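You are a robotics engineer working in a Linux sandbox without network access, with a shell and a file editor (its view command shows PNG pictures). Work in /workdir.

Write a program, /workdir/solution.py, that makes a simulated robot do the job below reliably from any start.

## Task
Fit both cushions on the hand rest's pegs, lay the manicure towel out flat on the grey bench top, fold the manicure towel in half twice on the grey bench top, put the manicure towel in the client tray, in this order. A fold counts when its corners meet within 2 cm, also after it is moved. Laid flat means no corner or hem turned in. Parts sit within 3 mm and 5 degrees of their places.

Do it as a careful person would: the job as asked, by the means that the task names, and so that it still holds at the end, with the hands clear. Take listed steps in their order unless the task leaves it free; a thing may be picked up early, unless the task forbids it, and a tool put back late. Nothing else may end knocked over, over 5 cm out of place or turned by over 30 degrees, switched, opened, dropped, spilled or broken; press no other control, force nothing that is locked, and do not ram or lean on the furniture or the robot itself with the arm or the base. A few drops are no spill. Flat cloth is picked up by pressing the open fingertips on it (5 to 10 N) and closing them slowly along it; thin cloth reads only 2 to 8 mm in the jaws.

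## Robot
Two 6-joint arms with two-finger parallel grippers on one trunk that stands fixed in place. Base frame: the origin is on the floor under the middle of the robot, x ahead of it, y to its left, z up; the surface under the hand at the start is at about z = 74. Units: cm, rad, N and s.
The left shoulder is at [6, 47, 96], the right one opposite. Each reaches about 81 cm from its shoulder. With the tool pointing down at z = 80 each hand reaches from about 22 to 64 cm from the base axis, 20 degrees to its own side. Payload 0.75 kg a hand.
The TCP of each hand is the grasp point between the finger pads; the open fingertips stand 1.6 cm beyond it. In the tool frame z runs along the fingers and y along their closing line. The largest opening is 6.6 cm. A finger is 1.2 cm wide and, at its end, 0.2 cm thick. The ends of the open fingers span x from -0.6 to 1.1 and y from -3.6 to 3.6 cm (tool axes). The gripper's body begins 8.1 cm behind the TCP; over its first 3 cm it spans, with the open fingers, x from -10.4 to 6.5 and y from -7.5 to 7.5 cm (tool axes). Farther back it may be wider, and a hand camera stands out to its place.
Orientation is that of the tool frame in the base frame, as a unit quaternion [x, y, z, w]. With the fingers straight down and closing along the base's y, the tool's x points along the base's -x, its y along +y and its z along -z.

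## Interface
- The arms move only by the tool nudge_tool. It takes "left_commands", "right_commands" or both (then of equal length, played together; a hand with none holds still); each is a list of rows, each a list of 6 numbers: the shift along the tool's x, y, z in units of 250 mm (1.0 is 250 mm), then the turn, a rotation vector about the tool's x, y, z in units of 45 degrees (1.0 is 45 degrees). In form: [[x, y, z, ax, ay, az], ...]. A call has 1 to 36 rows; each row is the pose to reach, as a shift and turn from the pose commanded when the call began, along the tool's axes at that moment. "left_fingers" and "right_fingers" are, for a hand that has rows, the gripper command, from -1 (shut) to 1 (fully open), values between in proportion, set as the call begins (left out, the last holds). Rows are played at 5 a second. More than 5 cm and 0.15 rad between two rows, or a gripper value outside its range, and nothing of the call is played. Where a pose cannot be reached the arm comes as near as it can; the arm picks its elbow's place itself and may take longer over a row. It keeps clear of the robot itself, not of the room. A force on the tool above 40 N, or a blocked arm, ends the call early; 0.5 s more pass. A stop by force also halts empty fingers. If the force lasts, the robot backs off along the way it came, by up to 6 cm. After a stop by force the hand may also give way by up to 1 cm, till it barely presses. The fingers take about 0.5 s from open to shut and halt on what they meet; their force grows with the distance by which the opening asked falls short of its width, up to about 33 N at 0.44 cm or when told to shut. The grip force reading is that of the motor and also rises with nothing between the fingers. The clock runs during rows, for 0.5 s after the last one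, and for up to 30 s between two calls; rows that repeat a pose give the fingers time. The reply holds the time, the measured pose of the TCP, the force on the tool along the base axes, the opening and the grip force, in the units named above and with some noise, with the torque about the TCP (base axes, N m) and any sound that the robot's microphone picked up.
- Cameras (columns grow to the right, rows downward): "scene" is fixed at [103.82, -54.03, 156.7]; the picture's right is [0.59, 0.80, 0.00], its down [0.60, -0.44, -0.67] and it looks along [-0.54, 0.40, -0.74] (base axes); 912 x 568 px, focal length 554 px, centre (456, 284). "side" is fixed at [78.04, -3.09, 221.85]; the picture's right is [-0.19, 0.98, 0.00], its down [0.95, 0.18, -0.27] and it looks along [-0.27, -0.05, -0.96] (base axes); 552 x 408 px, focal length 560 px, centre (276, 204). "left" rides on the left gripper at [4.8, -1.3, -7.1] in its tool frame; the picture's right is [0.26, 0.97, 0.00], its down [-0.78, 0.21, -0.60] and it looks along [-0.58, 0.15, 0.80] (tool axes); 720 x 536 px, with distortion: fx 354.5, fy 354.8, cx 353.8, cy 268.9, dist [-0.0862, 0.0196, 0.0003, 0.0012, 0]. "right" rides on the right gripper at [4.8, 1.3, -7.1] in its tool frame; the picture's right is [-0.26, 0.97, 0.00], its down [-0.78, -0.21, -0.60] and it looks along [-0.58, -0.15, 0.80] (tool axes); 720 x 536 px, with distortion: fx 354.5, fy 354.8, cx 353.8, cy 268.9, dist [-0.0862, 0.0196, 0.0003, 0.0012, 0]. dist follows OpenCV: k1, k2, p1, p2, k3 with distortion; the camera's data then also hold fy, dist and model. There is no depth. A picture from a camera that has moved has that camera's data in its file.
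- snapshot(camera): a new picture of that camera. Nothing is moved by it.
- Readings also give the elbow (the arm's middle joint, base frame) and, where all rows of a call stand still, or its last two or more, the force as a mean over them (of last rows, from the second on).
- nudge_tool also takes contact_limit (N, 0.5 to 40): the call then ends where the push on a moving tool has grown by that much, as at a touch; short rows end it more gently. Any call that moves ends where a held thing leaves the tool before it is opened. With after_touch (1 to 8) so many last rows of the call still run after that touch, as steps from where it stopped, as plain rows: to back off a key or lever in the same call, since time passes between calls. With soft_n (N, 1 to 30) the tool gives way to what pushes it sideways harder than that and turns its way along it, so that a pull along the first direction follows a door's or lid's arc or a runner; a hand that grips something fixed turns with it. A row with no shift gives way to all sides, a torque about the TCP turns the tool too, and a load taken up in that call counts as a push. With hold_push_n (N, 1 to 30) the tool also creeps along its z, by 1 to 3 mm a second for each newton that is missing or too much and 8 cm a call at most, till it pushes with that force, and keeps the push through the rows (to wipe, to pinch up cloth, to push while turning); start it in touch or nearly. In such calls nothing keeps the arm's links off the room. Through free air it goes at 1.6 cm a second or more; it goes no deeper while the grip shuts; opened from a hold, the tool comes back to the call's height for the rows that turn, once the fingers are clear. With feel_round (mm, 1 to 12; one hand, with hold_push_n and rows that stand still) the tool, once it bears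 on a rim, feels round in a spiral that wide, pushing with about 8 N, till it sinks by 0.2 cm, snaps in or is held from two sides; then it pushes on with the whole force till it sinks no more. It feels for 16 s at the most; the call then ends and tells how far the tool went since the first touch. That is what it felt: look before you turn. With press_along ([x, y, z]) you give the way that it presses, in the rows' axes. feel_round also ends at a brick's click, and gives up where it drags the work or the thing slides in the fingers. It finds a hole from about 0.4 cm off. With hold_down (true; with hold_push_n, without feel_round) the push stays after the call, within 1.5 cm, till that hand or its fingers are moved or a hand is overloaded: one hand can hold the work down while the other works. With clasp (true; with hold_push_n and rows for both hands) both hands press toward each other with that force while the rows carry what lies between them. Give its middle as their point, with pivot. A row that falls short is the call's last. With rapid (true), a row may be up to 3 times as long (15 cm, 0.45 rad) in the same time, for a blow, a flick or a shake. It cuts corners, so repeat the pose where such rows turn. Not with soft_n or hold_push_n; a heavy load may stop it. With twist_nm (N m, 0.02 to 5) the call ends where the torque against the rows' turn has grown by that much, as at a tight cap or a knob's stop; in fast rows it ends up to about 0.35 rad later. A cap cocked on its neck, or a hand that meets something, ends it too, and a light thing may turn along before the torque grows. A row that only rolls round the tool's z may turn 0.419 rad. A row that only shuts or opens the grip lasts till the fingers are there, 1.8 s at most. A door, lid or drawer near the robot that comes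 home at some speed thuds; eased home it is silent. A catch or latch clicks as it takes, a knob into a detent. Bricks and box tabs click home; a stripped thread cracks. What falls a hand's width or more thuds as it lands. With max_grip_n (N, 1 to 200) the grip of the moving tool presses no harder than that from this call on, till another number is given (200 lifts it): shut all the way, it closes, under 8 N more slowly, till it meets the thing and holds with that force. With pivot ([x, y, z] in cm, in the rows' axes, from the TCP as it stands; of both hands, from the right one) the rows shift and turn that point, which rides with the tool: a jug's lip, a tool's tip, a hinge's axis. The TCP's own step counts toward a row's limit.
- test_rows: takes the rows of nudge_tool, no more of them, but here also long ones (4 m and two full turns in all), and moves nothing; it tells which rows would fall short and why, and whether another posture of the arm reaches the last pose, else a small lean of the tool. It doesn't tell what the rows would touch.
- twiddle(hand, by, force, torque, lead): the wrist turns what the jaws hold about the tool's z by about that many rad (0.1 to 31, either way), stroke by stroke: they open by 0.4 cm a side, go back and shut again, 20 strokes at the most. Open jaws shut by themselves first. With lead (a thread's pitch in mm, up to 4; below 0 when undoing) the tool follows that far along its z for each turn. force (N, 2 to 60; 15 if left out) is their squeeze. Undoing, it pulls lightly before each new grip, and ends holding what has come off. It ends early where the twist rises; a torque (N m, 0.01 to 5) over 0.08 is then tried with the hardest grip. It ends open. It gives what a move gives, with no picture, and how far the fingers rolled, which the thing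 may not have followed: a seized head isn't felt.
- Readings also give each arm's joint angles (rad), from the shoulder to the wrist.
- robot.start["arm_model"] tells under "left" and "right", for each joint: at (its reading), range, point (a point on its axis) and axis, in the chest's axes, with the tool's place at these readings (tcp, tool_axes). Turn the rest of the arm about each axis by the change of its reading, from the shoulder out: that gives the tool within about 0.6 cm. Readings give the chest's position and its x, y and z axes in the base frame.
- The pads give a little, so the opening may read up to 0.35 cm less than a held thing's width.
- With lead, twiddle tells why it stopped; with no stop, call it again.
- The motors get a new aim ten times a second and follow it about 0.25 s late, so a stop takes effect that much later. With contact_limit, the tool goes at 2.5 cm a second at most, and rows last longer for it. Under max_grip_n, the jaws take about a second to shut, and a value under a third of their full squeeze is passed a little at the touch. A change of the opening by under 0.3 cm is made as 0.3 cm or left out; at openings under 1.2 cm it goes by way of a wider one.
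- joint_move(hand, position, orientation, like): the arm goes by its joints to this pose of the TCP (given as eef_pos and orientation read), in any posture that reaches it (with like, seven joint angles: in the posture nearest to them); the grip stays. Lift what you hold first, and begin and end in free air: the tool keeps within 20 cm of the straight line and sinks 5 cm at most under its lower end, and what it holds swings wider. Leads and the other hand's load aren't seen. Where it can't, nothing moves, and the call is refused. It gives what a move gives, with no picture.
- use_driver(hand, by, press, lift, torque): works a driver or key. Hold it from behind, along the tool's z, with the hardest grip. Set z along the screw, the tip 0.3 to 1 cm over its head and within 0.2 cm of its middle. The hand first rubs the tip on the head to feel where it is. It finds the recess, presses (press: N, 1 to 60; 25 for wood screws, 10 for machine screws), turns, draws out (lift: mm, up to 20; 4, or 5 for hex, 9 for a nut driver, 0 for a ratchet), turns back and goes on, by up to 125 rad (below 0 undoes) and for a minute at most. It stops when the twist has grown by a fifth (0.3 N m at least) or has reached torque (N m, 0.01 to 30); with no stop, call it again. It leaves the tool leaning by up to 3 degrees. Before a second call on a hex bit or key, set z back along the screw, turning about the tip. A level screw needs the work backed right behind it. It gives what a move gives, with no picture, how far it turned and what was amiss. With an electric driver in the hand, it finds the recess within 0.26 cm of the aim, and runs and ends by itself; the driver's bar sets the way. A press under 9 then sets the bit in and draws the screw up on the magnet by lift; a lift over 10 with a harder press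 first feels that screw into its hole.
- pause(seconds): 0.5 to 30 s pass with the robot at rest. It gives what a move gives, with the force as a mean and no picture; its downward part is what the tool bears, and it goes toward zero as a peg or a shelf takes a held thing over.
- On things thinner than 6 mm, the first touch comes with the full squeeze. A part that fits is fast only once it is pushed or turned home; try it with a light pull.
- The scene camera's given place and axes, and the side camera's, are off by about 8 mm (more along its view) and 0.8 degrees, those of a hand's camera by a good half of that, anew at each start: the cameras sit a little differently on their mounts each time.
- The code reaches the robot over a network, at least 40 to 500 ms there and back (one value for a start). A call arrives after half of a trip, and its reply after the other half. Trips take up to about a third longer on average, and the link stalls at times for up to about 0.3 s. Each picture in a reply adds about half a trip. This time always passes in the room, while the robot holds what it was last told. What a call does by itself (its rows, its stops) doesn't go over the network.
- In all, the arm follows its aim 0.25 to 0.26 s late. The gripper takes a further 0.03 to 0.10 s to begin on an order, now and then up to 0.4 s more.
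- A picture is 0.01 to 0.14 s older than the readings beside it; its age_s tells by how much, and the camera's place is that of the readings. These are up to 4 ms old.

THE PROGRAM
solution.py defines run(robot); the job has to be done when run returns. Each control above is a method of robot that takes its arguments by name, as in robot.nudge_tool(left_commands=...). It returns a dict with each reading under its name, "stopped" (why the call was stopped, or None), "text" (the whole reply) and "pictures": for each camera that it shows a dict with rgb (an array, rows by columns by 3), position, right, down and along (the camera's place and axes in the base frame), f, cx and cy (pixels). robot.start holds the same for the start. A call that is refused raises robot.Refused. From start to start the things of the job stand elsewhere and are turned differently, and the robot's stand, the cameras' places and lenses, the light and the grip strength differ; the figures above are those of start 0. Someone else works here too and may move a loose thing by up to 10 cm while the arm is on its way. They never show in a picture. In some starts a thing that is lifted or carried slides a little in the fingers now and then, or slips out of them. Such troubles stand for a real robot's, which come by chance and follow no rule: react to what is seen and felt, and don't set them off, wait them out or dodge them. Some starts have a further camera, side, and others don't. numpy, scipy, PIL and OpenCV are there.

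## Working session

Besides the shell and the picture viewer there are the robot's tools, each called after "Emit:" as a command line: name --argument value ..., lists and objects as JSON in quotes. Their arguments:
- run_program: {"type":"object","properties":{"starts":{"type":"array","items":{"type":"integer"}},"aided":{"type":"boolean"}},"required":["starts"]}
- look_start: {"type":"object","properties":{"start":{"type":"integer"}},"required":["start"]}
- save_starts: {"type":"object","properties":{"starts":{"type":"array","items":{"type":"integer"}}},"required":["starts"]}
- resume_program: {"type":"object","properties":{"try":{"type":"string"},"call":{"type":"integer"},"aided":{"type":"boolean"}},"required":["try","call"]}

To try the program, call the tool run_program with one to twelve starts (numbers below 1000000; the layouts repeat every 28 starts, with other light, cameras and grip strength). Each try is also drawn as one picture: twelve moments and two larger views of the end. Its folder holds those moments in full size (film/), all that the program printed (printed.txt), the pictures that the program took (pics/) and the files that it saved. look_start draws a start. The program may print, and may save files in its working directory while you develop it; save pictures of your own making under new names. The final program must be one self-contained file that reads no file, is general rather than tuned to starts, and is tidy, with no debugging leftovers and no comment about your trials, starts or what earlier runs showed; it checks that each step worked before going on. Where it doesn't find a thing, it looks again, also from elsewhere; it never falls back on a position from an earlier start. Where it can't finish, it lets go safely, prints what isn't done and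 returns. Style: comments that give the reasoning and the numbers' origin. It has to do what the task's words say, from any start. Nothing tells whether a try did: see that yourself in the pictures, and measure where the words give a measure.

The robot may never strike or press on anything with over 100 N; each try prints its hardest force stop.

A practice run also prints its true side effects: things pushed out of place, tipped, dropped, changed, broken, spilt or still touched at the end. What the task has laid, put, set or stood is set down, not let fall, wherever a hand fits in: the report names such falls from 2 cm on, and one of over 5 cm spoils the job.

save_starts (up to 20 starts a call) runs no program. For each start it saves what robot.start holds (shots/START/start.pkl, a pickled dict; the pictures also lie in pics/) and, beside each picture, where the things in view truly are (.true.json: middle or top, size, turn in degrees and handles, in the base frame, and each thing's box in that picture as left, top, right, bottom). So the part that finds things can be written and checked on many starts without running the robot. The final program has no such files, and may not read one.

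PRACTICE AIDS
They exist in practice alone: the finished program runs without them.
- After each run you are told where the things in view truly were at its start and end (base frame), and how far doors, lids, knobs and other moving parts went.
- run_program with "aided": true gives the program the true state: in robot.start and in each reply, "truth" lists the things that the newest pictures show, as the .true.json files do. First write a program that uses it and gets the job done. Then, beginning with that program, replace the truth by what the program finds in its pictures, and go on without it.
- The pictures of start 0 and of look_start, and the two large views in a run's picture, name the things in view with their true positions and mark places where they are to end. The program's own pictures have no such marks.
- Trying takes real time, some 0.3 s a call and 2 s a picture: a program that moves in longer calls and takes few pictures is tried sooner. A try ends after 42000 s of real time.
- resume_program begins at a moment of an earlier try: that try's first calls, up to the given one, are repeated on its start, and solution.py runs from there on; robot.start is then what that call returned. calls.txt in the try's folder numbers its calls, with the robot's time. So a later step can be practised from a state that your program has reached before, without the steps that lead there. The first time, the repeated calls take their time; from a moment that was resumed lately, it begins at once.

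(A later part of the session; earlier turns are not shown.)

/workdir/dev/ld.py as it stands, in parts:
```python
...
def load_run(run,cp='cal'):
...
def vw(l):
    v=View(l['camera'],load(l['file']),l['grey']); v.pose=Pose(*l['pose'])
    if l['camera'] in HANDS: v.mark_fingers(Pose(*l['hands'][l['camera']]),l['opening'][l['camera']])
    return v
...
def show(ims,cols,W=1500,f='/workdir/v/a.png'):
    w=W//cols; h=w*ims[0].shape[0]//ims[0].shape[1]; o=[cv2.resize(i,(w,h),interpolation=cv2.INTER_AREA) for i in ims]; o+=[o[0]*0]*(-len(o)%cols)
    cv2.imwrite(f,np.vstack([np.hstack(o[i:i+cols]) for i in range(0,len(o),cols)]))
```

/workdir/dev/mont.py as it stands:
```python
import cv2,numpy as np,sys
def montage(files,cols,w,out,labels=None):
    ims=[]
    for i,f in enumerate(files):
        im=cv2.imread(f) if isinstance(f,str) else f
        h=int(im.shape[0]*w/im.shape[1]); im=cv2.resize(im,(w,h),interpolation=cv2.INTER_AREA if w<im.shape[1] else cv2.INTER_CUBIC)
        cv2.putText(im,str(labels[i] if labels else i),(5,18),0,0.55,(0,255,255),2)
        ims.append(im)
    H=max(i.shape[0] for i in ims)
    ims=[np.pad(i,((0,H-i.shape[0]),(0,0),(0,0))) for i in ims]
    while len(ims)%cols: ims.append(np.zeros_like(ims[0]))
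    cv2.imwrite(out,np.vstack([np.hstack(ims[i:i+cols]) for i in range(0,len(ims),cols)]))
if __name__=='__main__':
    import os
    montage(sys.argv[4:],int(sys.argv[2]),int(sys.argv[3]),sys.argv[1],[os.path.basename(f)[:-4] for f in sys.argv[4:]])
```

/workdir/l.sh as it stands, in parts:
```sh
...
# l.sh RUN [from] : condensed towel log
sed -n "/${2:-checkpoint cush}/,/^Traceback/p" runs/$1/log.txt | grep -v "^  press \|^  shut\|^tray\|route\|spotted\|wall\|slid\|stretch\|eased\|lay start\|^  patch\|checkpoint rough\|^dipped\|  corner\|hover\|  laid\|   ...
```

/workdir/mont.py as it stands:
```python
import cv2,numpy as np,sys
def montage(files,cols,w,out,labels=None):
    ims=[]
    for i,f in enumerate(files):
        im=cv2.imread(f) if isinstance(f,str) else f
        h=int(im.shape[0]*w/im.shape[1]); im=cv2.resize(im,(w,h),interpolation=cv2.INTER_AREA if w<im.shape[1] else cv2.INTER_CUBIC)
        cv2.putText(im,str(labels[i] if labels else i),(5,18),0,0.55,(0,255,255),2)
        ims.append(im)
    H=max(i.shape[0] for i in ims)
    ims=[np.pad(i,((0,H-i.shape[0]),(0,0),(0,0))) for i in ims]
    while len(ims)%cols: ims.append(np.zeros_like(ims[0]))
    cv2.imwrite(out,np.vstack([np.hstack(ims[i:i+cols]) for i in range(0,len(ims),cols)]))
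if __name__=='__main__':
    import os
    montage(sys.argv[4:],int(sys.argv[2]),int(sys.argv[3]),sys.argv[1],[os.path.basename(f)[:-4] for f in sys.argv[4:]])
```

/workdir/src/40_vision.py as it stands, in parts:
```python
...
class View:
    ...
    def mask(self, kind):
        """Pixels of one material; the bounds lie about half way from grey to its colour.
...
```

```bash
cd /workdir && for r in 079_start4 079_start10 079_start28 078_start5; do echo == $r; sed -n '/checkpoint strip/,/checkpoint packet/p' runs/$r/log.txt | sed 's/np.float64//g; s/array//g; s/ w[0-9]* jaws/ j/' | cut -c1-190; grep -B3 "^strip" runs/$r/log.txt | grep patch | cut -c1-150; done; cat src/30_arm.py src/50_rig.py
```

```text
== 079_start4
== checkpoint strip call 420
  ease 0.22 [(0.3748392958992284), (0.28997326549273184)]
  press left [ 0.04 -0.02  0.37] level 0.5 roll 0.5 head -180 lean 15
  press right [0.07 0.02 0.45] level 0.5 roll 0.8 head -0 lean 5
  hover 0.49
  shut ('left', 'right') [0.39, 0.48]
  pinched n450 t750 j 0.39 0.48 | (45.6 -22.8 0.1) (45.0 13.6 0.1) (44.9 13.4 0.8) (45.8 -22.6 0.2) open 0.47 top 2.4 D 0.30 0.73 36.40 36.02 36.21 36.21
  hanging n454 t758 j 0.33 0.48 | (45.9 -4.9 5.5) (45.7 -2.3 5.5) (46.2 -1.4 6.2) (45.5 -6.9 6.1) open 0.06 top 25.6 D 2.13 1.24 2.61 5.55 3.58 4.64
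  lay start n458 t765 j 0.36 0.48 | (45.1 10.7 0.2) (44.4 13.6 0.1) (45.7 14.4 1.4) (44.9 10.5 0.2) open 0.06 top 20.1 D 0.28 2.00 2.98 4.16 3.94 3.14
  laid n461 t771 j 0.33 0.48 | (43.3 2.6 0.2) (42.6 3.8 0.5) (44.0 3.2 0.9) (43.7 1.7 0.2) open 0.26 top 2.6 D 0.98 1.57 1.42 1.68 1.16 2.39
  patch [38.2  -5.71] 3.3 [14.27 19.95] 636 [-0.82 -0.33 -0.01  0.4   0.67] flaw 0.74
packet n469 t790 j 6.60 6.57 | (44.4 3.3 0.2) (43.9 4.6 0.5) (45.2 3.8 0.9) (44.7 2.3 0.2) open 0.27 top 2.2 D 1.04 1.58 1.42 1.73 1.17 2.45
== checkpoint packet call 469
  patch [38.91 -4.45] -0.2 [13.87 39.92] 1484 [-0.41 -0.3   0.01  0.4   0.52] flaw 0.50
== 079_start10
== checkpoint strip call 311
  ease 0.21 [(0.568303967612251), (0.35326934268226484)]
  press left [ 0.06 -0.04  0.63] level 0.3 roll 0.4 head -181 lean 20
  press right [0.04 0.07 0.47] level 0.5 roll 0.3 head -1 lean 10
  hover 0.42
  shut ('left', 'right') [0.45, 0.37]
  pinched n336 t502 j 0.45 0.37 | (46.1 -21.5 0.2) (46.6 14.0 0.1) (46.3 14.3 0.1) (46.0 -21.5 0.1) open 0.46 top 2.6 D 0.14 0.42 35.50 35.80 35.80 35.51
  hanging n340 t510 j 0.34 0.35 | (46.7 -3.3 6.2) (46.7 -1.3 7.1) (45.5 -3.5 5.5) (46.2 -3.5 5.7) open 0.07 top 25.7 D 0.73 2.97 2.19 0.73 1.40 2.66
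  lay start n344 t516 j 0.34 0.34 | (46.1 13.3 0.6) (46.3 14.1 1.9) (44.5 13.0 0.2) (45.7 13.1 0.1) open 0.07 top 19.7 D 0.67 2.71 1.54 1.21 1.68 2.14
  laid n347 t521 j 0.32 0.40 | (44.0 3.3 0.2) (42.9 4.2 0.1) (42.3 4.8 0.1) (43.1 3.9 0.1) open 0.25 top 2.3 D 1.09 0.85 1.42 1.20 2.27 0.36
  patch [38.11 -5.56] 5.4 [14.   20.11] 594 [-0.63 -0.22  0.01  0.24  0.34] flaw 0.45
packet n355 t538 j 6.59 6.59 | (44.8 3.7 0.2) (43.7 4.8 0.1) (43.1 5.3 0.1) (43.9 4.4 0.1) open 0.27 top 1.7 D 1.14 0.78 1.56 1.20 2.34 0.45
== checkpoint packet call 355
  patch [39.43 -3.79] -0.8 [13.97 40.09] 1488 [-0.39 -0.25 -0.01  0.27  0.38] flaw 0.39
== 079_start28
== checkpoint strip call 312
  ease 0.20 [(0.4075056809801296), (0.4876367343509431)]
  press left [ 0.18 -0.2   0.72] level 2.0 roll 2.2 head -180 lean 25
  press right [0.   0.01 0.58] level 0.4 roll 0.5 head 0 lean 15
  hover 0.48
  shut ('left', 'right') [0.28, 0.3]
  pinched n336 t499 j 0.28 0.30 | (47.9 -21.8 0.1) (45.9 13.3 0.3) (45.8 13.2 1.0) (48.4 -21.6 0.1) open 0.45 top 2.6 D 0.54 0.71 35.16 34.91 35.07 34.99
  hanging n340 t507 j 0.26 0.30 | (45.4 -2.9 4.8) (48.3 -1.8 7.4) (48.8 -1.3 7.1) (47.5 -5.7 6.6) open 0.08 top 25.5 D 3.94 0.77 4.05 4.62 4.41 4.06
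  lay start n344 t513 j 0.26 0.29 | (46.3 13.9 0.1) (48.1 15.2 2.2) (48.8 15.6 2.1) (46.6 11.5 0.1) open 0.08 top 19.5 D 2.42 0.81 3.06 5.06 3.62 4.51
  laid n347 t519 j 0.25 0.29 | (42.0 1.4 0.1) (44.0 2.3 1.4) (44.2 3.0 2.0) (43.8 1.5 0.5) open 0.24 top 2.6 D 1.85 0.94 2.55 2.16 3.32 1.22
  patch [38.34 -5.87] 2.2 [14.09 19.71] 594 [-0.86 -0.46 -0.01  0.25  0.55] flaw 0.79
packet n355 t536 j 6.54 6.57 | (42.8 2.3 0.1) (44.9 2.9 1.3) (45.2 3.6 1.9) (44.5 2.1 0.4) open 0.25 top 2.3 D 1.74 0.97 2.49 2.23 3.27 1.27
== checkpoint packet call 355
  patch [40.47 -4.24] 0.1 [14.11 39.92] 1201 [-0.43 -0.39 -0.    0.25  0.36] flaw 0.42
== 078_start5
== checkpoint strip call 496
  ease 0.30
  press right [0.04 0.12 0.58] level 0.1 roll 0.3 head -0 lean 10
  press left [ 0.07 -0.13  0.62] level 0.1 roll 0.0 head -180 lean 20
  hover 0.50
  shut ('left', 'right') [0.31, 0.48]
  pinched n529 t848 j 0.31 0.48 | (48.1 -19.1 0.1) (45.8 14.4 0.5) (45.6 14.6 0.5) (47.6 -19.2 0.1) open 0.45 top 2.9 D 0.51 0.28 33.58 33.86 33.79 33.65
  hanging n533 t855 j 0.31 0.46 | (46.9 -2.7 7.0) (46.0 -0.3 6.8) (45.8 -1.4 5.9) (46.3 -2.3 6.6) open 0.06 top 25.6 D 0.82 1.44 2.57 1.24 2.03 2.03
  lay start n537 t861 j 0.29 0.46 | (46.7 15.2 1.6) (46.1 17.7 2.1) (45.7 16.9 1.1) (46.4 15.3 1.4) open 0.07 top 19.6 D 0.37 1.34 2.62 1.77 2.03 2.52
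  laid n540 t866 j 0.29 0.48 | (44.0 3.6 0.1) (42.8 4.9 0.8) (42.4 5.2 0.8) (43.2 4.1 0.3) open 0.25 top 2.4 D 0.96 0.50 1.90 1.45 2.37 1.02
  patch [38.61 -4.86] 3.6 [14.09 19.96] 567 [-0.58 -0.25 -0.01  0.21  0.28] flaw 0.48
packet n548 t884 j 6.60 6.60 | (45.0 3.8 0.2) (43.9 5.3 0.8) (43.6 5.6 0.8) (44.2 4.4 0.3) open 0.26 top 1.8 D 1.00 0.42 1.95 1.43 2.36 1.07
== checkpoint packet call 548
  patch [39.86 -3.33] -0.4 [13.95 39.73] 1492 [-0.35 -0.25 -0.01  0.41  0.58] flaw 0.58
# ---------------------------------------------------------------- the arms

# How far each joint (waist to wrist roll) stays behind its command, a little under the dead
# band that the joint readings show, so that making up for it does not overshoot.
FRICTION = np.array([0.0025, 0.016, 0.004, 0.002, 0.003, 0.002])
ROW_SHIFT, ROW_TURN = 3.2, 0.10     # the limits of 5 cm and 0.15 rad, less room for FRICTION
MAX_ROWS = 36
# The robot keeps these outermost points of a gripper's body in front of its own stand, whose
# face is at x = 18.3 up to z = 86 (found with test_rows).
BODY = np.array([[-11.9, 0, -8.1], [6.5, 0, -8.1], [0, 7.5, -8.1], [0, -7.5, -8.1]])
STAND_X, STAND_Z = 18.3, 86.0


class Arm:
    """Closed-form kinematics of one arm, and the state of its command."""

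    def __init__(self, name, start):
        self.name = name
        model = start["arm_model"][name]
        points = np.array(model["point"])
        self.shoulder = points[1] + start["chest position"]
        upper = points[3] - points[1]
        self.upper, self.fore = norm(upper), norm(points[5] - points[3])
        self.hand = norm(model["tcp"] - points[5])
        self.bend = np.arctan2(norm(upper[:2]), upper[2]) - model["at"][1]
        self.limits = np.delete(np.array(model["range"]), 2, axis=0)
        self.update(start)
        self.mount = self.read.inverse() @ camera_pose(start["pictures"][name])
        self.aim = self.joints(self.read)   # the joint readings last asked for
        self.lag = np.zeros(6)              # what the command adds to them against friction
        self.errors = np.zeros(8)           # of its readings, as last fitted (see joint_errors)
        self.pressing = False               # True while something keeps the tool from its aim

    def update(self, reply):
        self.read = Pose(np.array(reply[self.name + "_eef_pos"]),
                         Rotation.from_quat(reply[self.name + "_orientation"]).as_matrix())
        self.opening = reply[self.name + "_opening"]
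        self.force = np.array(reply[self.name + "_wrist_force"])

    def links(self, q):
        """Elbow, wrist and tool pose at joint angles q."""
        plane = about_z(q[0])
        elbow = self.shoulder + self.upper * plane @ about_y(q[1] + self.bend)[:, 2]
        forearm = plane @ about_y(q[1] + q[2])
        wrist = elbow + self.fore * forearm[:, 2]
        axes = forearm @ about_z(q[3]) @ about_y(q[4]) @ about_z(q[5])
        return elbow, wrist, Pose(wrist + self.hand * axes[:, 2], axes)

    def pose_at(self, q):
        return self.links(q)[2]

    def joints(self, pose):
        """Joint angles for a pose, elbow up; the arm is stretched toward one out of reach."""
        to_wrist = pose.p - self.hand * pose.R[:, 2] - self.shoulder
        span = min(norm(to_wrist), self.upper + self.fore - 1e-6)
        slope = np.arctan2(norm(to_wrist[:2]), to_wrist[2])
        spread = (self.upper ** 2 - self.fore ** 2) / span
        upper = slope - np.arccos(np.clip((span + spread) / (2 * self.upper), -1, 1))
        fore = slope + np.arccos(np.clip((span - spread) / (2 * self.fore), -1, 1))
        waist, shoulder = angle_of(to_wrist), upper - self.bend
        wrist = (about_z(waist) @ about_y(fore)).T @ pose.R
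        return np.array([waist, shoulder, fore - shoulder, angle_of(wrist[:2, 2]),
                         np.arccos(np.clip(wrist[2, 2], -1, 1)),
                         np.arctan2(wrist[2, 1], -wrist[2, 0])])

    def joint_errors(self, q, errors):
        """True minus read joint angles: six offsets, and sag of shoulder and elbow."""
        reach = np.sin(q[1] + self.bend) * self.upper + np.sin(q[1] + q[2]) * self.fore
        return errors[:6] + np.array([0, errors[6], errors[7], 0, 0, 0]) * (reach - 50) / 50

    def true_pose(self, read, errors):
        q = self.joints(read)
        return self.pose_at(q + self.joint_errors(q, errors))

    def ease(self, pose):
        """How comfortably the arm holds a pose: below 0 it cannot, from 1 on with room to spare."""
        q = self.joints(pose)
        stretch = self.upper + self.fore - norm(pose.p - self.hand * pose.R[:, 2] - self.shoulder)
        room = np.minimum(q - self.limits[:, 0], self.limits[:, 1] - q).min()
        body = self.pose_at(q - self.joint_errors(q, self.errors)).apply(BODY)
        in_front = (body[:, 0] - STAND_X + np.maximum(body[:, 2] - STAND_Z, 0)).min()
        # Near a straight wrist (q[4] = 0) the forearm would have to spin, so that is kept off.
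        return min((stretch - 1.0) / 3.0, (room - 0.15) / 0.2, (q[4] - 0.2) / 0.3,
                   (1.9 - abs(q[3])) / 0.6, in_front / 1.5)


# ---------------------------------------------------------------- moving and looking

# Spreads of what the readings get wrong.  The tool lies 2 to 6 degrees off, mostly through
# the wrist's joints; the cameras' figures are the given ones.
JOINT_PRIOR = (np.radians([0, 0, 0, 0, 0, 0, 0.7, 0]),
               np.radians([1.2, 0.8, 1.0, 2.5, 2.0, 1.7, 0.6, 0.6]))
HAND_CAMERA_PRIOR = (0, np.array([0.25, 0.25, 0.45, 0.005, 0.005, 0.005]))
FIXED_CAMERA_PRIOR = (0, np.array([0.5, 0.5, 0.9, 0.009, 0.009, 0.009]))
PLACE_PRIOR = np.array([5.0, 5.0, 0.5])
SCALES = (25, 9, 4, 2, 1)   # pixels of misfit still trusted, from coarse to fine


class Rig:
    """The robot in true poses: readings and cameras corrected by what the pictures show."""

    def __init__(self, robot):
        self.robot = robot
        self.arms = {hand: Arm(hand, robot.start) for hand in HANDS}
        self.fixed_cameras = [c for c in robot.start["pictures"] if c not in HANDS]
        self.priors, self.sightings, self.greys = {}, [], {}
        for hand in HANDS:
            self.priors[hand + " joints"] = JOINT_PRIOR
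            self.priors[hand] = HAND_CAMERA_PRIOR
        self.priors.update({camera: FIXED_CAMERA_PRIOR for camera in self.fixed_cameras})
        self.values = {name: mean + 0 * spread for name, (mean, spread) in self.priors.items()}
        self.first_views = [self.view(*item) for item in robot.start["pictures"].items()]

    # -- cameras

    def camera_at(self, view):
        """The names of the values that a view's true pose depends on, and that function."""
        name, given = view.camera, view.given
        if name not in HANDS:
            return [name], lambda values: given @ small_pose(values[name])
        arm = self.arms[name]
        q = arm.joints(given @ arm.mount.inverse())

        def pose(values):
            tool = arm.pose_at(q + arm.joint_errors(q, values[name + " joints"]))
            return tool @ arm.mount @ small_pose(values[name])
        return [name, name + " joints"], pose

    def place_view(self, view):
        view.pose = self.camera_at(view)[1](self.values)
        return view

    def view(self, camera, picture):
        view = View(camera, picture, self.greys.get(camera))
        self.greys[camera] = view.grey
        self.place_view(view)
        if camera in HANDS:
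            view.mark_fingers(self.pose(camera), self.arms[camera].opening)
        return view

    def look(self, camera):
        return self.view(camera, self.robot.snapshot(camera=camera)["pictures"][camera])

    def add_thing(self, name, place):
        self.values[name] = np.array(place, float)
        self.priors[name] = (self.values[name].copy(), PLACE_PRIOR)

    def sighting(self, view, name, shape, points):
        """The fit's term for edge points of a thing that stands on the bench."""
        names, camera = self.camera_at(view)
        whole, outermost = [np.concatenate(shape)], points[hull_distance(points, points) > -0.005]

        def misfit(values, scale):
            in_camera = camera(values).inverse() @ flat_pose(values[name])
            if scale > 8:   # far from the fit, a part's inner edge would mislead it
                return outline_misfit(whole, in_camera, outermost, scale)
            return outline_misfit(shape, in_camera, points, scale)
        return names + [name], misfit

    def refit(self, scales=SCALES):
        robust_fit(self.sightings, self.values, self.priors, scales)
        for hand, arm in self.arms.items():
            arm.errors = self.values[hand + " joints"]

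    # -- poses

    def pose(self, hand):
        arm = self.arms[hand]
        return arm.true_pose(arm.read, self.values[hand + " joints"])

    def tips(self, hand):
        return self.pose(hand).apply(TIP)

    def aim(self, hand):
        """Where a hand's next move begins: where it is, or where it presses toward."""
        arm = self.arms[hand]
        read = arm.pose_at(arm.aim) if arm.pressing else arm.read
        return arm.true_pose(read, self.values[hand + " joints"])

    def gaze(self, hand, target, heading, lean, distance):
        """The tool pose whose camera sees a point in the gap between the open fingers."""
        axes, mount = tool_axes(heading, lean), self.arms[hand].mount
        return Pose(target - axes @ (mount.p + distance * mount.R[:, 2]), axes)

    # -- moves

    def play(self, paths, grips=None, pressing=False, **options):
        """Follow equally long lists of true poses; why it was stopped, if it was."""
        length = len(next(iter(paths.values())))
        for first in range(0, length, MAX_ROWS):
            call = {hand + "_commands": self.rows(hand, path[first:first + MAX_ROWS])
                    for hand, path in paths.items()}
            reply = self.send(call, grips if first == 0 else None, options)
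            if reply["stopped"]:
                return reply["stopped"]
            for hand in paths:
                self.arms[hand].pressing = pressing
        return None

    def rows(self, hand, path):
        """Rows for true poses, each joint led by its friction in the way that it turns."""
        arm, errors = self.arms[hand], self.values[hand + " joints"]
        if not arm.pressing:
            arm.aim = arm.joints(arm.read)
        to_rows = arm.pose_at(arm.aim + arm.lag).inverse()
        rows = []
        for pose in path:
            q = arm.joints(pose)
            q = q - arm.joint_errors(q, errors)
            arm.lag = np.clip(arm.lag + 8 * (q - arm.aim), -FRICTION, FRICTION)
            arm.aim = q
            step = to_rows @ arm.pose_at(q + arm.lag)
            rows.append(np.r_[step.p / 25, rotvec(step.R) / (np.pi / 4)].tolist())
        return rows

    def send(self, call, grips, options):
        for hand, opening in (grips or {}).items():
            call[hand + "_fingers"] = float(np.clip(2 * opening / MAX_OPENING - 1, -1, 1))
        try:
            reply = self.robot.nudge_tool(**call, **options)
        except self.robot.Refused as refusal:
            raise Failed(f"a move was refused: {refusal}") from refusal
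        for arm in self.arms.values():
            arm.update(reply)
            if reply["stopped"] and arm.name + "_commands" in call:
                # A stop sets the command to where the tool is.
                arm.pressing, arm.lag = False, np.zeros(6)
        return reply

    def hold(self, hands, rows, grips=None, **options):
        """Keep the command as it is for some rows, to let fingers or cloth come to rest."""
        return self.send({hand + "_commands": [[0.0] * 6] * rows for hand in hands}, grips, options)

    def grip(self, hand, opening, **options):
        self.hold([hand], 2, {hand: opening}, **options)

    def paths(self, routes, speed):
        """Rows along each hand's list of poses, in step, starting and ending gently."""
        routes = {hand: [self.aim(hand)] + list(route) for hand, route in routes.items()}
        legs = np.max([[max(norm(b.p - a.p) / min(speed, ROW_SHIFT),
                            norm(rotvec(a.R.T @ b.R)) / ROW_TURN, 1e-3)
                        for a, b in zip(route, route[1:])] for route in routes.values()], axis=0)
        ends = np.r_[0, np.cumsum(legs)]
        count = int(np.ceil(ends[-1])) + 2 * (ends[-1] > 2)
        pace = np.minimum(np.minimum(np.arange(1, count + 1), np.arange(count, 0, -1)) / 3, 1)
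        marks = np.interp(ends[-1] * np.cumsum(pace) / pace.sum(), ends, np.arange(len(ends)))
        index = np.minimum(marks.astype(int), len(legs) - 1)
        return {hand: [route[i].towards(route[i + 1], mark - i) for i, mark in zip(index, marks)]
                for hand, route in routes.items()}

    def follow(self, routes, speed=ROW_SHIFT, **options):
        """Straight lines through lists of poses, at `speed` cm a row.

        A call also stops where cloth leaves the fingers.  The move then goes on from there;
        whether something is still held is for the caller to read off the jaws.
        """
        for _ in range(4):
            paths = self.paths(routes, speed)
            stopped = self.play(paths, **options)
            if not stopped:
                return
            if "left the tool" not in stopped:
                break
            done = np.argmin(sum(norm([pose.p for pose in path] - self.pose(hand).p)
                                 for hand, path in paths.items()))
            routes = {hand: path[done + 1:] or path[-1:] for hand, path in paths.items()}
        raise Failed(f"a move was stopped: {stopped}")

    def move(self, hand, *poses, **options):
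        self.follow({hand: poses}, **options)

    def travel(self, goals, **options):
        """Through free air, turning the way that the joints' ranges allow."""
        routes = {}
        for hand, goal in goals.items():
            arm, start = self.arms[hand], self.aim(hand)
            q0, q1 = arm.joints(start), arm.joints(goal)
            routes[hand] = []
            for share in np.linspace(0, 1, 7)[1:]:
                by_joints = arm.pose_at(q0 + share * (q1 - q0))
                straight = Pose(start.p + share * (goal.p - start.p), by_joints.R)
                routes[hand].append(straight if arm.ease(straight) > 0 else by_joints)
        self.follow(routes, **options)

    def settle(self, hand, pose, within=0.1):
        """Go to a pose in free air and take out what friction leaves of the way.

        The height may be three times as far off: the shoulder has the most friction.
        """
        for _ in range(6):
            if norm((self.pose(hand).p - pose.p) / [1, 1, 3]) < within:
                return
            self.move(hand, pose, speed=1.5)

    def rise(self, hands, height, **options):
        """Straight up until the fingertips are at least this high over the bench."""
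        lifts = {hand: BENCH_Z + height - self.aim(hand).apply(TIP)[2] for hand in hands}
        routes = {hand: [self.aim(hand).shifted(lift * UP)]
                  for hand, lift in lifts.items() if lift > 0.3}
        if routes:
            self.follow(routes, **options)

    def park(self, hands=HANDS):
        """Out of the way on the hand's own side, open, above everything on the bench."""
        self.rise(hands, 14)
        self.travel({hand: tip_pose([30, 36 * side(hand), BENCH_Z + 24], tool_axes(0))
                     for hand in hands}, grips={hand: MAX_OPENING for hand in hands})


def side(hand):
    return 1 if hand == "left" else -1


def other(hand):
    return "right" if hand == "left" else "left"


def bearing(rig, hand, point):
    """The heading from a hand's shoulder to a point."""
    return angle_of(np.asarray(point)[:2] - rig.arms[hand].shoulder[:2])


def hand_points(opening):
    """Points on the fingers and on the underside of the gripper's body (given), tool frame."""
    points = [grid(np.linspace(-10.4, 6.5, 8), np.linspace(-7.5, 7.5, 7), [-8.1])]
    for z in np.linspace(1.6, -6.5, 7):
        back = 1.6 - z      # the taper of the fingertips, carried on
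        outer = opening / 2 + 0.18 + 0.43 * back
        points.append(grid([-0.14 - 0.34 * back, 0.86 + 0.2 * back], [-outer, outer], [z]))
    return np.concatenate(points)


def clearance(pose, opening, obstacles):
    """The least distance from a hand to boxes, each given by its place, half sizes and height."""
    points = pose.apply(hand_points(opening))
    return min([10.0] + [box_distance(flat_pose(place).inverse().apply(points), [*half, height]).min()
                         for place, half, height in obstacles])
```

```bash
cd /workdir && cat dev/top.py; ls runs/079_start28/pics | tail -40 | tr '\n' ' '; cat src/40_vision.py | head -120
```

```text
# rectified views of all scene (or given cameras) looks of a run between call numbers
exec(open('/workdir/dev/ld.py').read())
run,cams,a,b=sys.argv[1],sys.argv[2].split(','),int(sys.argv[3]),int(sys.argv[4]); cols=int(sys.argv[5]) if len(sys.argv)>5 else 5
rig,L=load_run('/workdir/runs/'+run,'cush'); ims=[]
for l in L:
    if l['camera'] in cams and a<=l['n']<=b:
        im=cv2.imread(l['file'])
        if l['camera'] in('scene','side'):
            v=vw(l); n,lab,st,_=cv2.connectedComponentsWithStats(v.mask('towel'))
            if n>1:
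                x,y,w,h,_=st[1+st[1:,4].argmax()]; w2=int(max(w,h*4/3)*1.2+30)
                im=cv2.getRectSubPix(im,(w2,w2*3//4),(float(x+w/2),float(y+h/2)))
        im=cv2.resize(np.clip(im*1.25,0,255).astype(np.uint8),(480,360),interpolation=cv2.INTER_CUBIC); cv2.putText(im,'%d %s'%(l['n'],l['camera']),(4,22),0,.8,(0,255,255),2); ims.append(im)
show(ims,cols,1750)
342_left.json 342_left.png 343_right.json 343_right.png 344_scene.json 344_scene.png 369_scene.json 369_scene.png 373_scene.json 373_scene.png 377_scene.json 377_scene.png 380_scene.json 380_scene.png 387_right.json 387_right.png 388_scene.json 388_scene.png 390_right.json 390_right.png 392_right.json 392_right.png 402_scene.json 402_scene.png 406_scene.json 406_scene.png 409_right.json 409_right.png 410_scene.json 410_scene.png 412_right.json 412_right.png 414_right.json 414_right.png 417_scene.json 417_scene.png 424_right.json 424_right.png 426_scene.json 426_scene.png # ---------------------------------------------------------------- pictures

# A colour's excess over grey as a weighted sum of red, green and blue.  It is linear, so
# its half-way point across a blurred edge is the edge itself.
TINTS = {"cushion": (-0.6, 1.0, -0.4), "brass": (0.5, 0.5, -1.0), "towel": (0.4, -1.0, 0.6)}
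DARK = 58       # fingers and deep shadows stay under this brightness; the bench is over 100
WORK_AREA = grid(np.arange(36, 70), np.arange(-60, 40), [BENCH_Z])  # mostly bare bench


def camera_pose(picture):
    axes = np.array([picture["right"], picture["down"], picture["along"]]).T
    return Pose(np.array(picture["position"], float), Rotation.from_matrix(axes).as_matrix())


class View:
    """One picture with its lens, its pose and its colours balanced on the grey bench."""

    def __init__(self, camera, picture, grey=None):
        self.camera = camera
        self.given = self.pose = camera_pose(picture)
        self.focal = np.array([picture["f"], picture.get("fy", picture["f"])])
        self.centre = np.array([picture["cx"], picture["cy"]])
        self.dist = np.array(picture.get("dist", np.zeros(5)), float)
        rgb = np.asarray(picture["rgb"], np.float32)
        self.size = np.array(rgb.shape[1::-1])
        self.grey = self.bench_colour(rgb) if grey is None else grey
        self.rgb = rgb / self.grey
        smooth = cv2.GaussianBlur(self.rgb, (0, 0), 1.0)
        self.brightness = smooth.mean(-1)
        # Log ratios to green do not change with shade; the 6 calms the noise in the dark.
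        logs = np.log(smooth + 6)
        self.red, self.blue = logs[..., 0] - logs[..., 1], logs[..., 2] - logs[..., 1]
        self.fingers = np.zeros(self.brightness.shape, np.uint8)

    def mark_fingers(self, tool, opening):
        """Note where the camera's own fingers show, with a margin."""
        for sign in (-1, 1):
            finger = np.r_[grid([-0.3, 1.0], [-0.1, 0.3], [1.7]), grid([-2.5, 2.3], [0.2, 3.0], [-4.5])]
            pixels = self.pixels(tool.apply((finger + [0, opening / 2, 0]) * [1, sign, 1]))[0]
            cv2.fillConvexPoly(self.fingers, cv2.convexHull(pixels.astype(np.int32)), 1)

    def bench_colour(self, rgb):
        pixels, seen = self.pixels(WORK_AREA)
        u, v = pixels[seen].round().astype(int).T
        colours = cv2.GaussianBlur(rgb, (0, 0), 1.5)[v, u]
        colours = colours[colours.mean(1) > DARK]
        if len(colours) < 100:
            return np.ones(3, np.float32)
        return np.median(colours / colours.mean(1, keepdims=True), 0)

    def distort(self, ideal):
        k1, k2, p1, p2, k3 = self.dist
        x, y = ideal[..., 0], ideal[..., 1]
        r2 = np.minimum(x * x + y * y, 4)
        gain = 1 + r2 * (k1 + r2 * (k2 + r2 * k3))
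        return np.stack([x * gain + 2 * p1 * x * y + p2 * (r2 + 2 * x * x),
                         y * gain + p1 * (r2 + 2 * y * y) + 2 * p2 * x * y], -1)

    def ideal(self, pixels):
        """Pixels as x/z and y/z of their rays, free of distortion."""
        seen = (np.asarray(pixels, float) - self.centre) / self.focal
        ideal = seen.copy()
        for _ in range(8):
            ideal += seen - self.distort(ideal)
        return ideal

    def pixels(self, points):
        """Where points show, and whether that is inside the picture."""
        local = self.pose.inverse().apply(points)
        pixels = self.distort(local[..., :2] / np.maximum(local[..., 2:], 1e-3))
        pixels = pixels * self.focal + self.centre
        return pixels, (local[..., 2] > 0) & ((pixels >= 1) & (pixels < self.size - 2)).all(-1)

    def rays(self, pixels):
        ideal = self.ideal(pixels)
        return np.concatenate([ideal, np.ones_like(ideal[..., :1])], -1) @ self.pose.R.T

    def on_plane(self, pixels, height):
        """x and y of what pixels show, if it lies at a height over the bench."""
        rays = self.rays(pixels)
        drop = (BENCH_Z + height - self.pose.p[2]) / np.minimum(rays[..., 2:], -1e-3)
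        return (self.pose.p + rays * drop)[..., :2]

    def mask(self, kind):
        """Pixels of one material; the bounds lie about half way from grey to its colour.

        As (red, blue) the towel is near (0.2, 0.33), a cushion (-0.29, -0.18), brass
        (0.25, -0.72) and the wooden floor (0.16, -0.26).
        """
        if kind == "towel":
            found = (self.red + self.blue > 0.22) & (self.blue > 0.1)
            found &= (self.fingers == 0) | (self.brightness > DARK)     # the fingers mirror it
        elif kind == "cushion":
            found = (self.red < -0.08) & (self.blue < -0.03) & (self.red + self.blue < -0.16)
            found &= self.red < 0.6 * self.blue
        else:
            found = self.blue + 0.6 * self.red < -0.27
        return cv2.morphologyEx(found.astype(np.uint8), cv2.MORPH_OPEN, np.ones((3, 3), np.uint8))

    def contours(self, kind):
        found = cv2.findContours(self.mask(kind), cv2.RETR_EXTERNAL, cv2.CHAIN_APPROX_NONE)[0]
        return [c[:, 0].astype(float) for c in found if len(c) >= 30]

    def outline(self, kind, contour):
        """A contour moved onto the colour edge, and which of its points are true edges.

        Points next to a finger, a deep shadow or the picture's border are not.
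        """
        tint = cv2.GaussianBlur(self.rgb @ np.float32(TINTS[kind]), (0, 0), 0.7)
        points, outward = snap_to_edge(contour, tint)
        true = sample(self.brightness, points + 5 * outward) > DARK
        return points, true & ((contour > 4) & (contour < self.size - 5)).all(1)

    def edge_points(self, kind, contours, hiding=None):
        """Up to about 200 true edge points of some contours, in ideal coordinates.

        Points next to a material that may be hiding this one are left out.
        """
        outlines = [self.outline(kind, contour) for contour in contours]
        points = np.concatenate([np.zeros((0, 2))] + [p[true] for p, true in outlines])
```

```bash
cd /workdir && cat dev/ld.py; cat > dev/pk.py <<'E'
# packet close-ups with true corners
exec(open('/workdir/dev/ld.py').read())
ims=[]
for run,n in (('078_start0',543),('078_start5',548),('079_start4',469),('079_start10',355),('079_start28',355)):
    rig,L=load_run('/workdir/runs/'+run,'packet')
    l=[l for l in L if l['camera']=='right' and l['n']<=n][-1]
    v=vw(l); im=cv2.imread(l['file'])
    n_,lab,st,_=cv2.connectedComponentsWithStats(v.mask('towel')); x,y,w,h,_=st[1+st[1:,4].argmax()]
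    im=cv2.getRectSubPix(im,(280,210),(float(x+w/2),float(y+h/2)))
    ims.append(cv2.resize(np.clip(im*1.3,0,255).astype(np.uint8),(840,630),interpolation=cv2.INTER_CUBIC))
show(ims,3,1900)
E
python3 dev/pk.py
```

```text
import sys,pickle,glob,json,os,time
for _f in sorted(glob.glob('/workdir/src/[1-9]*.py')): exec(compile(open(_f).read(),_f,'exec'))
np.set_printoptions(precision=2,suppress=True,linewidth=200)
from mont import montage
def load(f):
    p=json.load(open(f[:-4]+'.json')); p['rgb']=cv2.imread(f)[...,::-1].copy(); return p
def start(s): return pickle.load(open(f'/workdir/shots/{s}/start.pkl','rb'))
def truth(s):
    T=[]
    for f in glob.glob(f'/workdir/shots/{s}/pics/*.true.json'):
        for t in json.load(open(f))['things']:
            t.pop('box',None)
            if t not in T: T.append(t)
    return T
def bgr(v,g=1): return np.clip(v.rgb*g,0,255).astype(np.uint8)[...,::-1].copy()
def dots(im,u,c,r=1):
    for x in np.atleast_2d(u): 
        if np.all(abs(x)<1e4): cv2.circle(im,tuple(np.round(x).astype(int)),r,c,-1)

def load_run(run,cp='cal'):
    st=pickle.load(open(f'{run}/cp_{cp}.pkl','rb')); rig=Rig.__new__(Rig)
    rig.values=st['values']; rig.greys=st['greys']; rig.fixed_cameras=st['fixed']; rig.priors={}; rig.sightings=[]; rig.arms={}
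    rig.__dict__.update(st['more'])
    for h,d in st['arms'].items():
        a=Arm.__new__(Arm); a.__dict__.update({k:(Pose(*v[1:]) if isinstance(v,tuple) and len(v) and isinstance(v[0],str) else v) for k,v in d.items()}); rig.arms[h]=a
    for h,a in rig.arms.items(): a.errors=rig.values[h+' joints']
    L=pickle.load(open(f'{run}/looks.pkl','rb'))
    fs=sorted((f for f in glob.glob(f'{run}/pics/*.png') if '/000_' not in f),key=lambda f:int(os.path.basename(f).split('_')[0]))
    for l,f in zip(L,fs[-len(L):]): l['file']=f
    return rig,L
def log(*a): pass
def draw(im,view,shape,pose,c):
    for part in shape:
        h=cv2.convexHull((lambda l:(l[:,:2]/np.maximum(l[:,2:],.5)))((view.pose.inverse()@pose).apply(part)).astype(np.float32))[:,0]
        h=np.concatenate([np.linspace(a,b,12) for a,b in zip(h,np.roll(h,-1,0))])
        u=view.distort(h)*view.focal+view.centre
        cv2.polylines(im,[np.round(u*8).astype(np.int32)],True,c,1,cv2.LINE_AA,3)

def vw(l):
    v=View(l['camera'],load(l['file']),l['grey']); v.pose=Pose(*l['pose'])
    if l['camera'] in HANDS: v.mark_fingers(Pose(*l['hands'][l['camera']]),l['opening'][l['camera']])
    return v
def lift(p,h): return np.c_[p,np.full(len(p),74+h)]
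def show(ims,cols,W=1500,f='/workdir/v/a.png'):
    w=W//cols; h=w*ims[0].shape[0]//ims[0].shape[1]; o=[cv2.resize(i,(w,h),interpolation=cv2.INTER_AREA) for i in ims]; o+=[o[0]*0]*(-len(o)%cols)
    cv2.imwrite(f,np.vstack([np.hstack(o[i:i+cols]) for i in range(0,len(o),cols)]))
```

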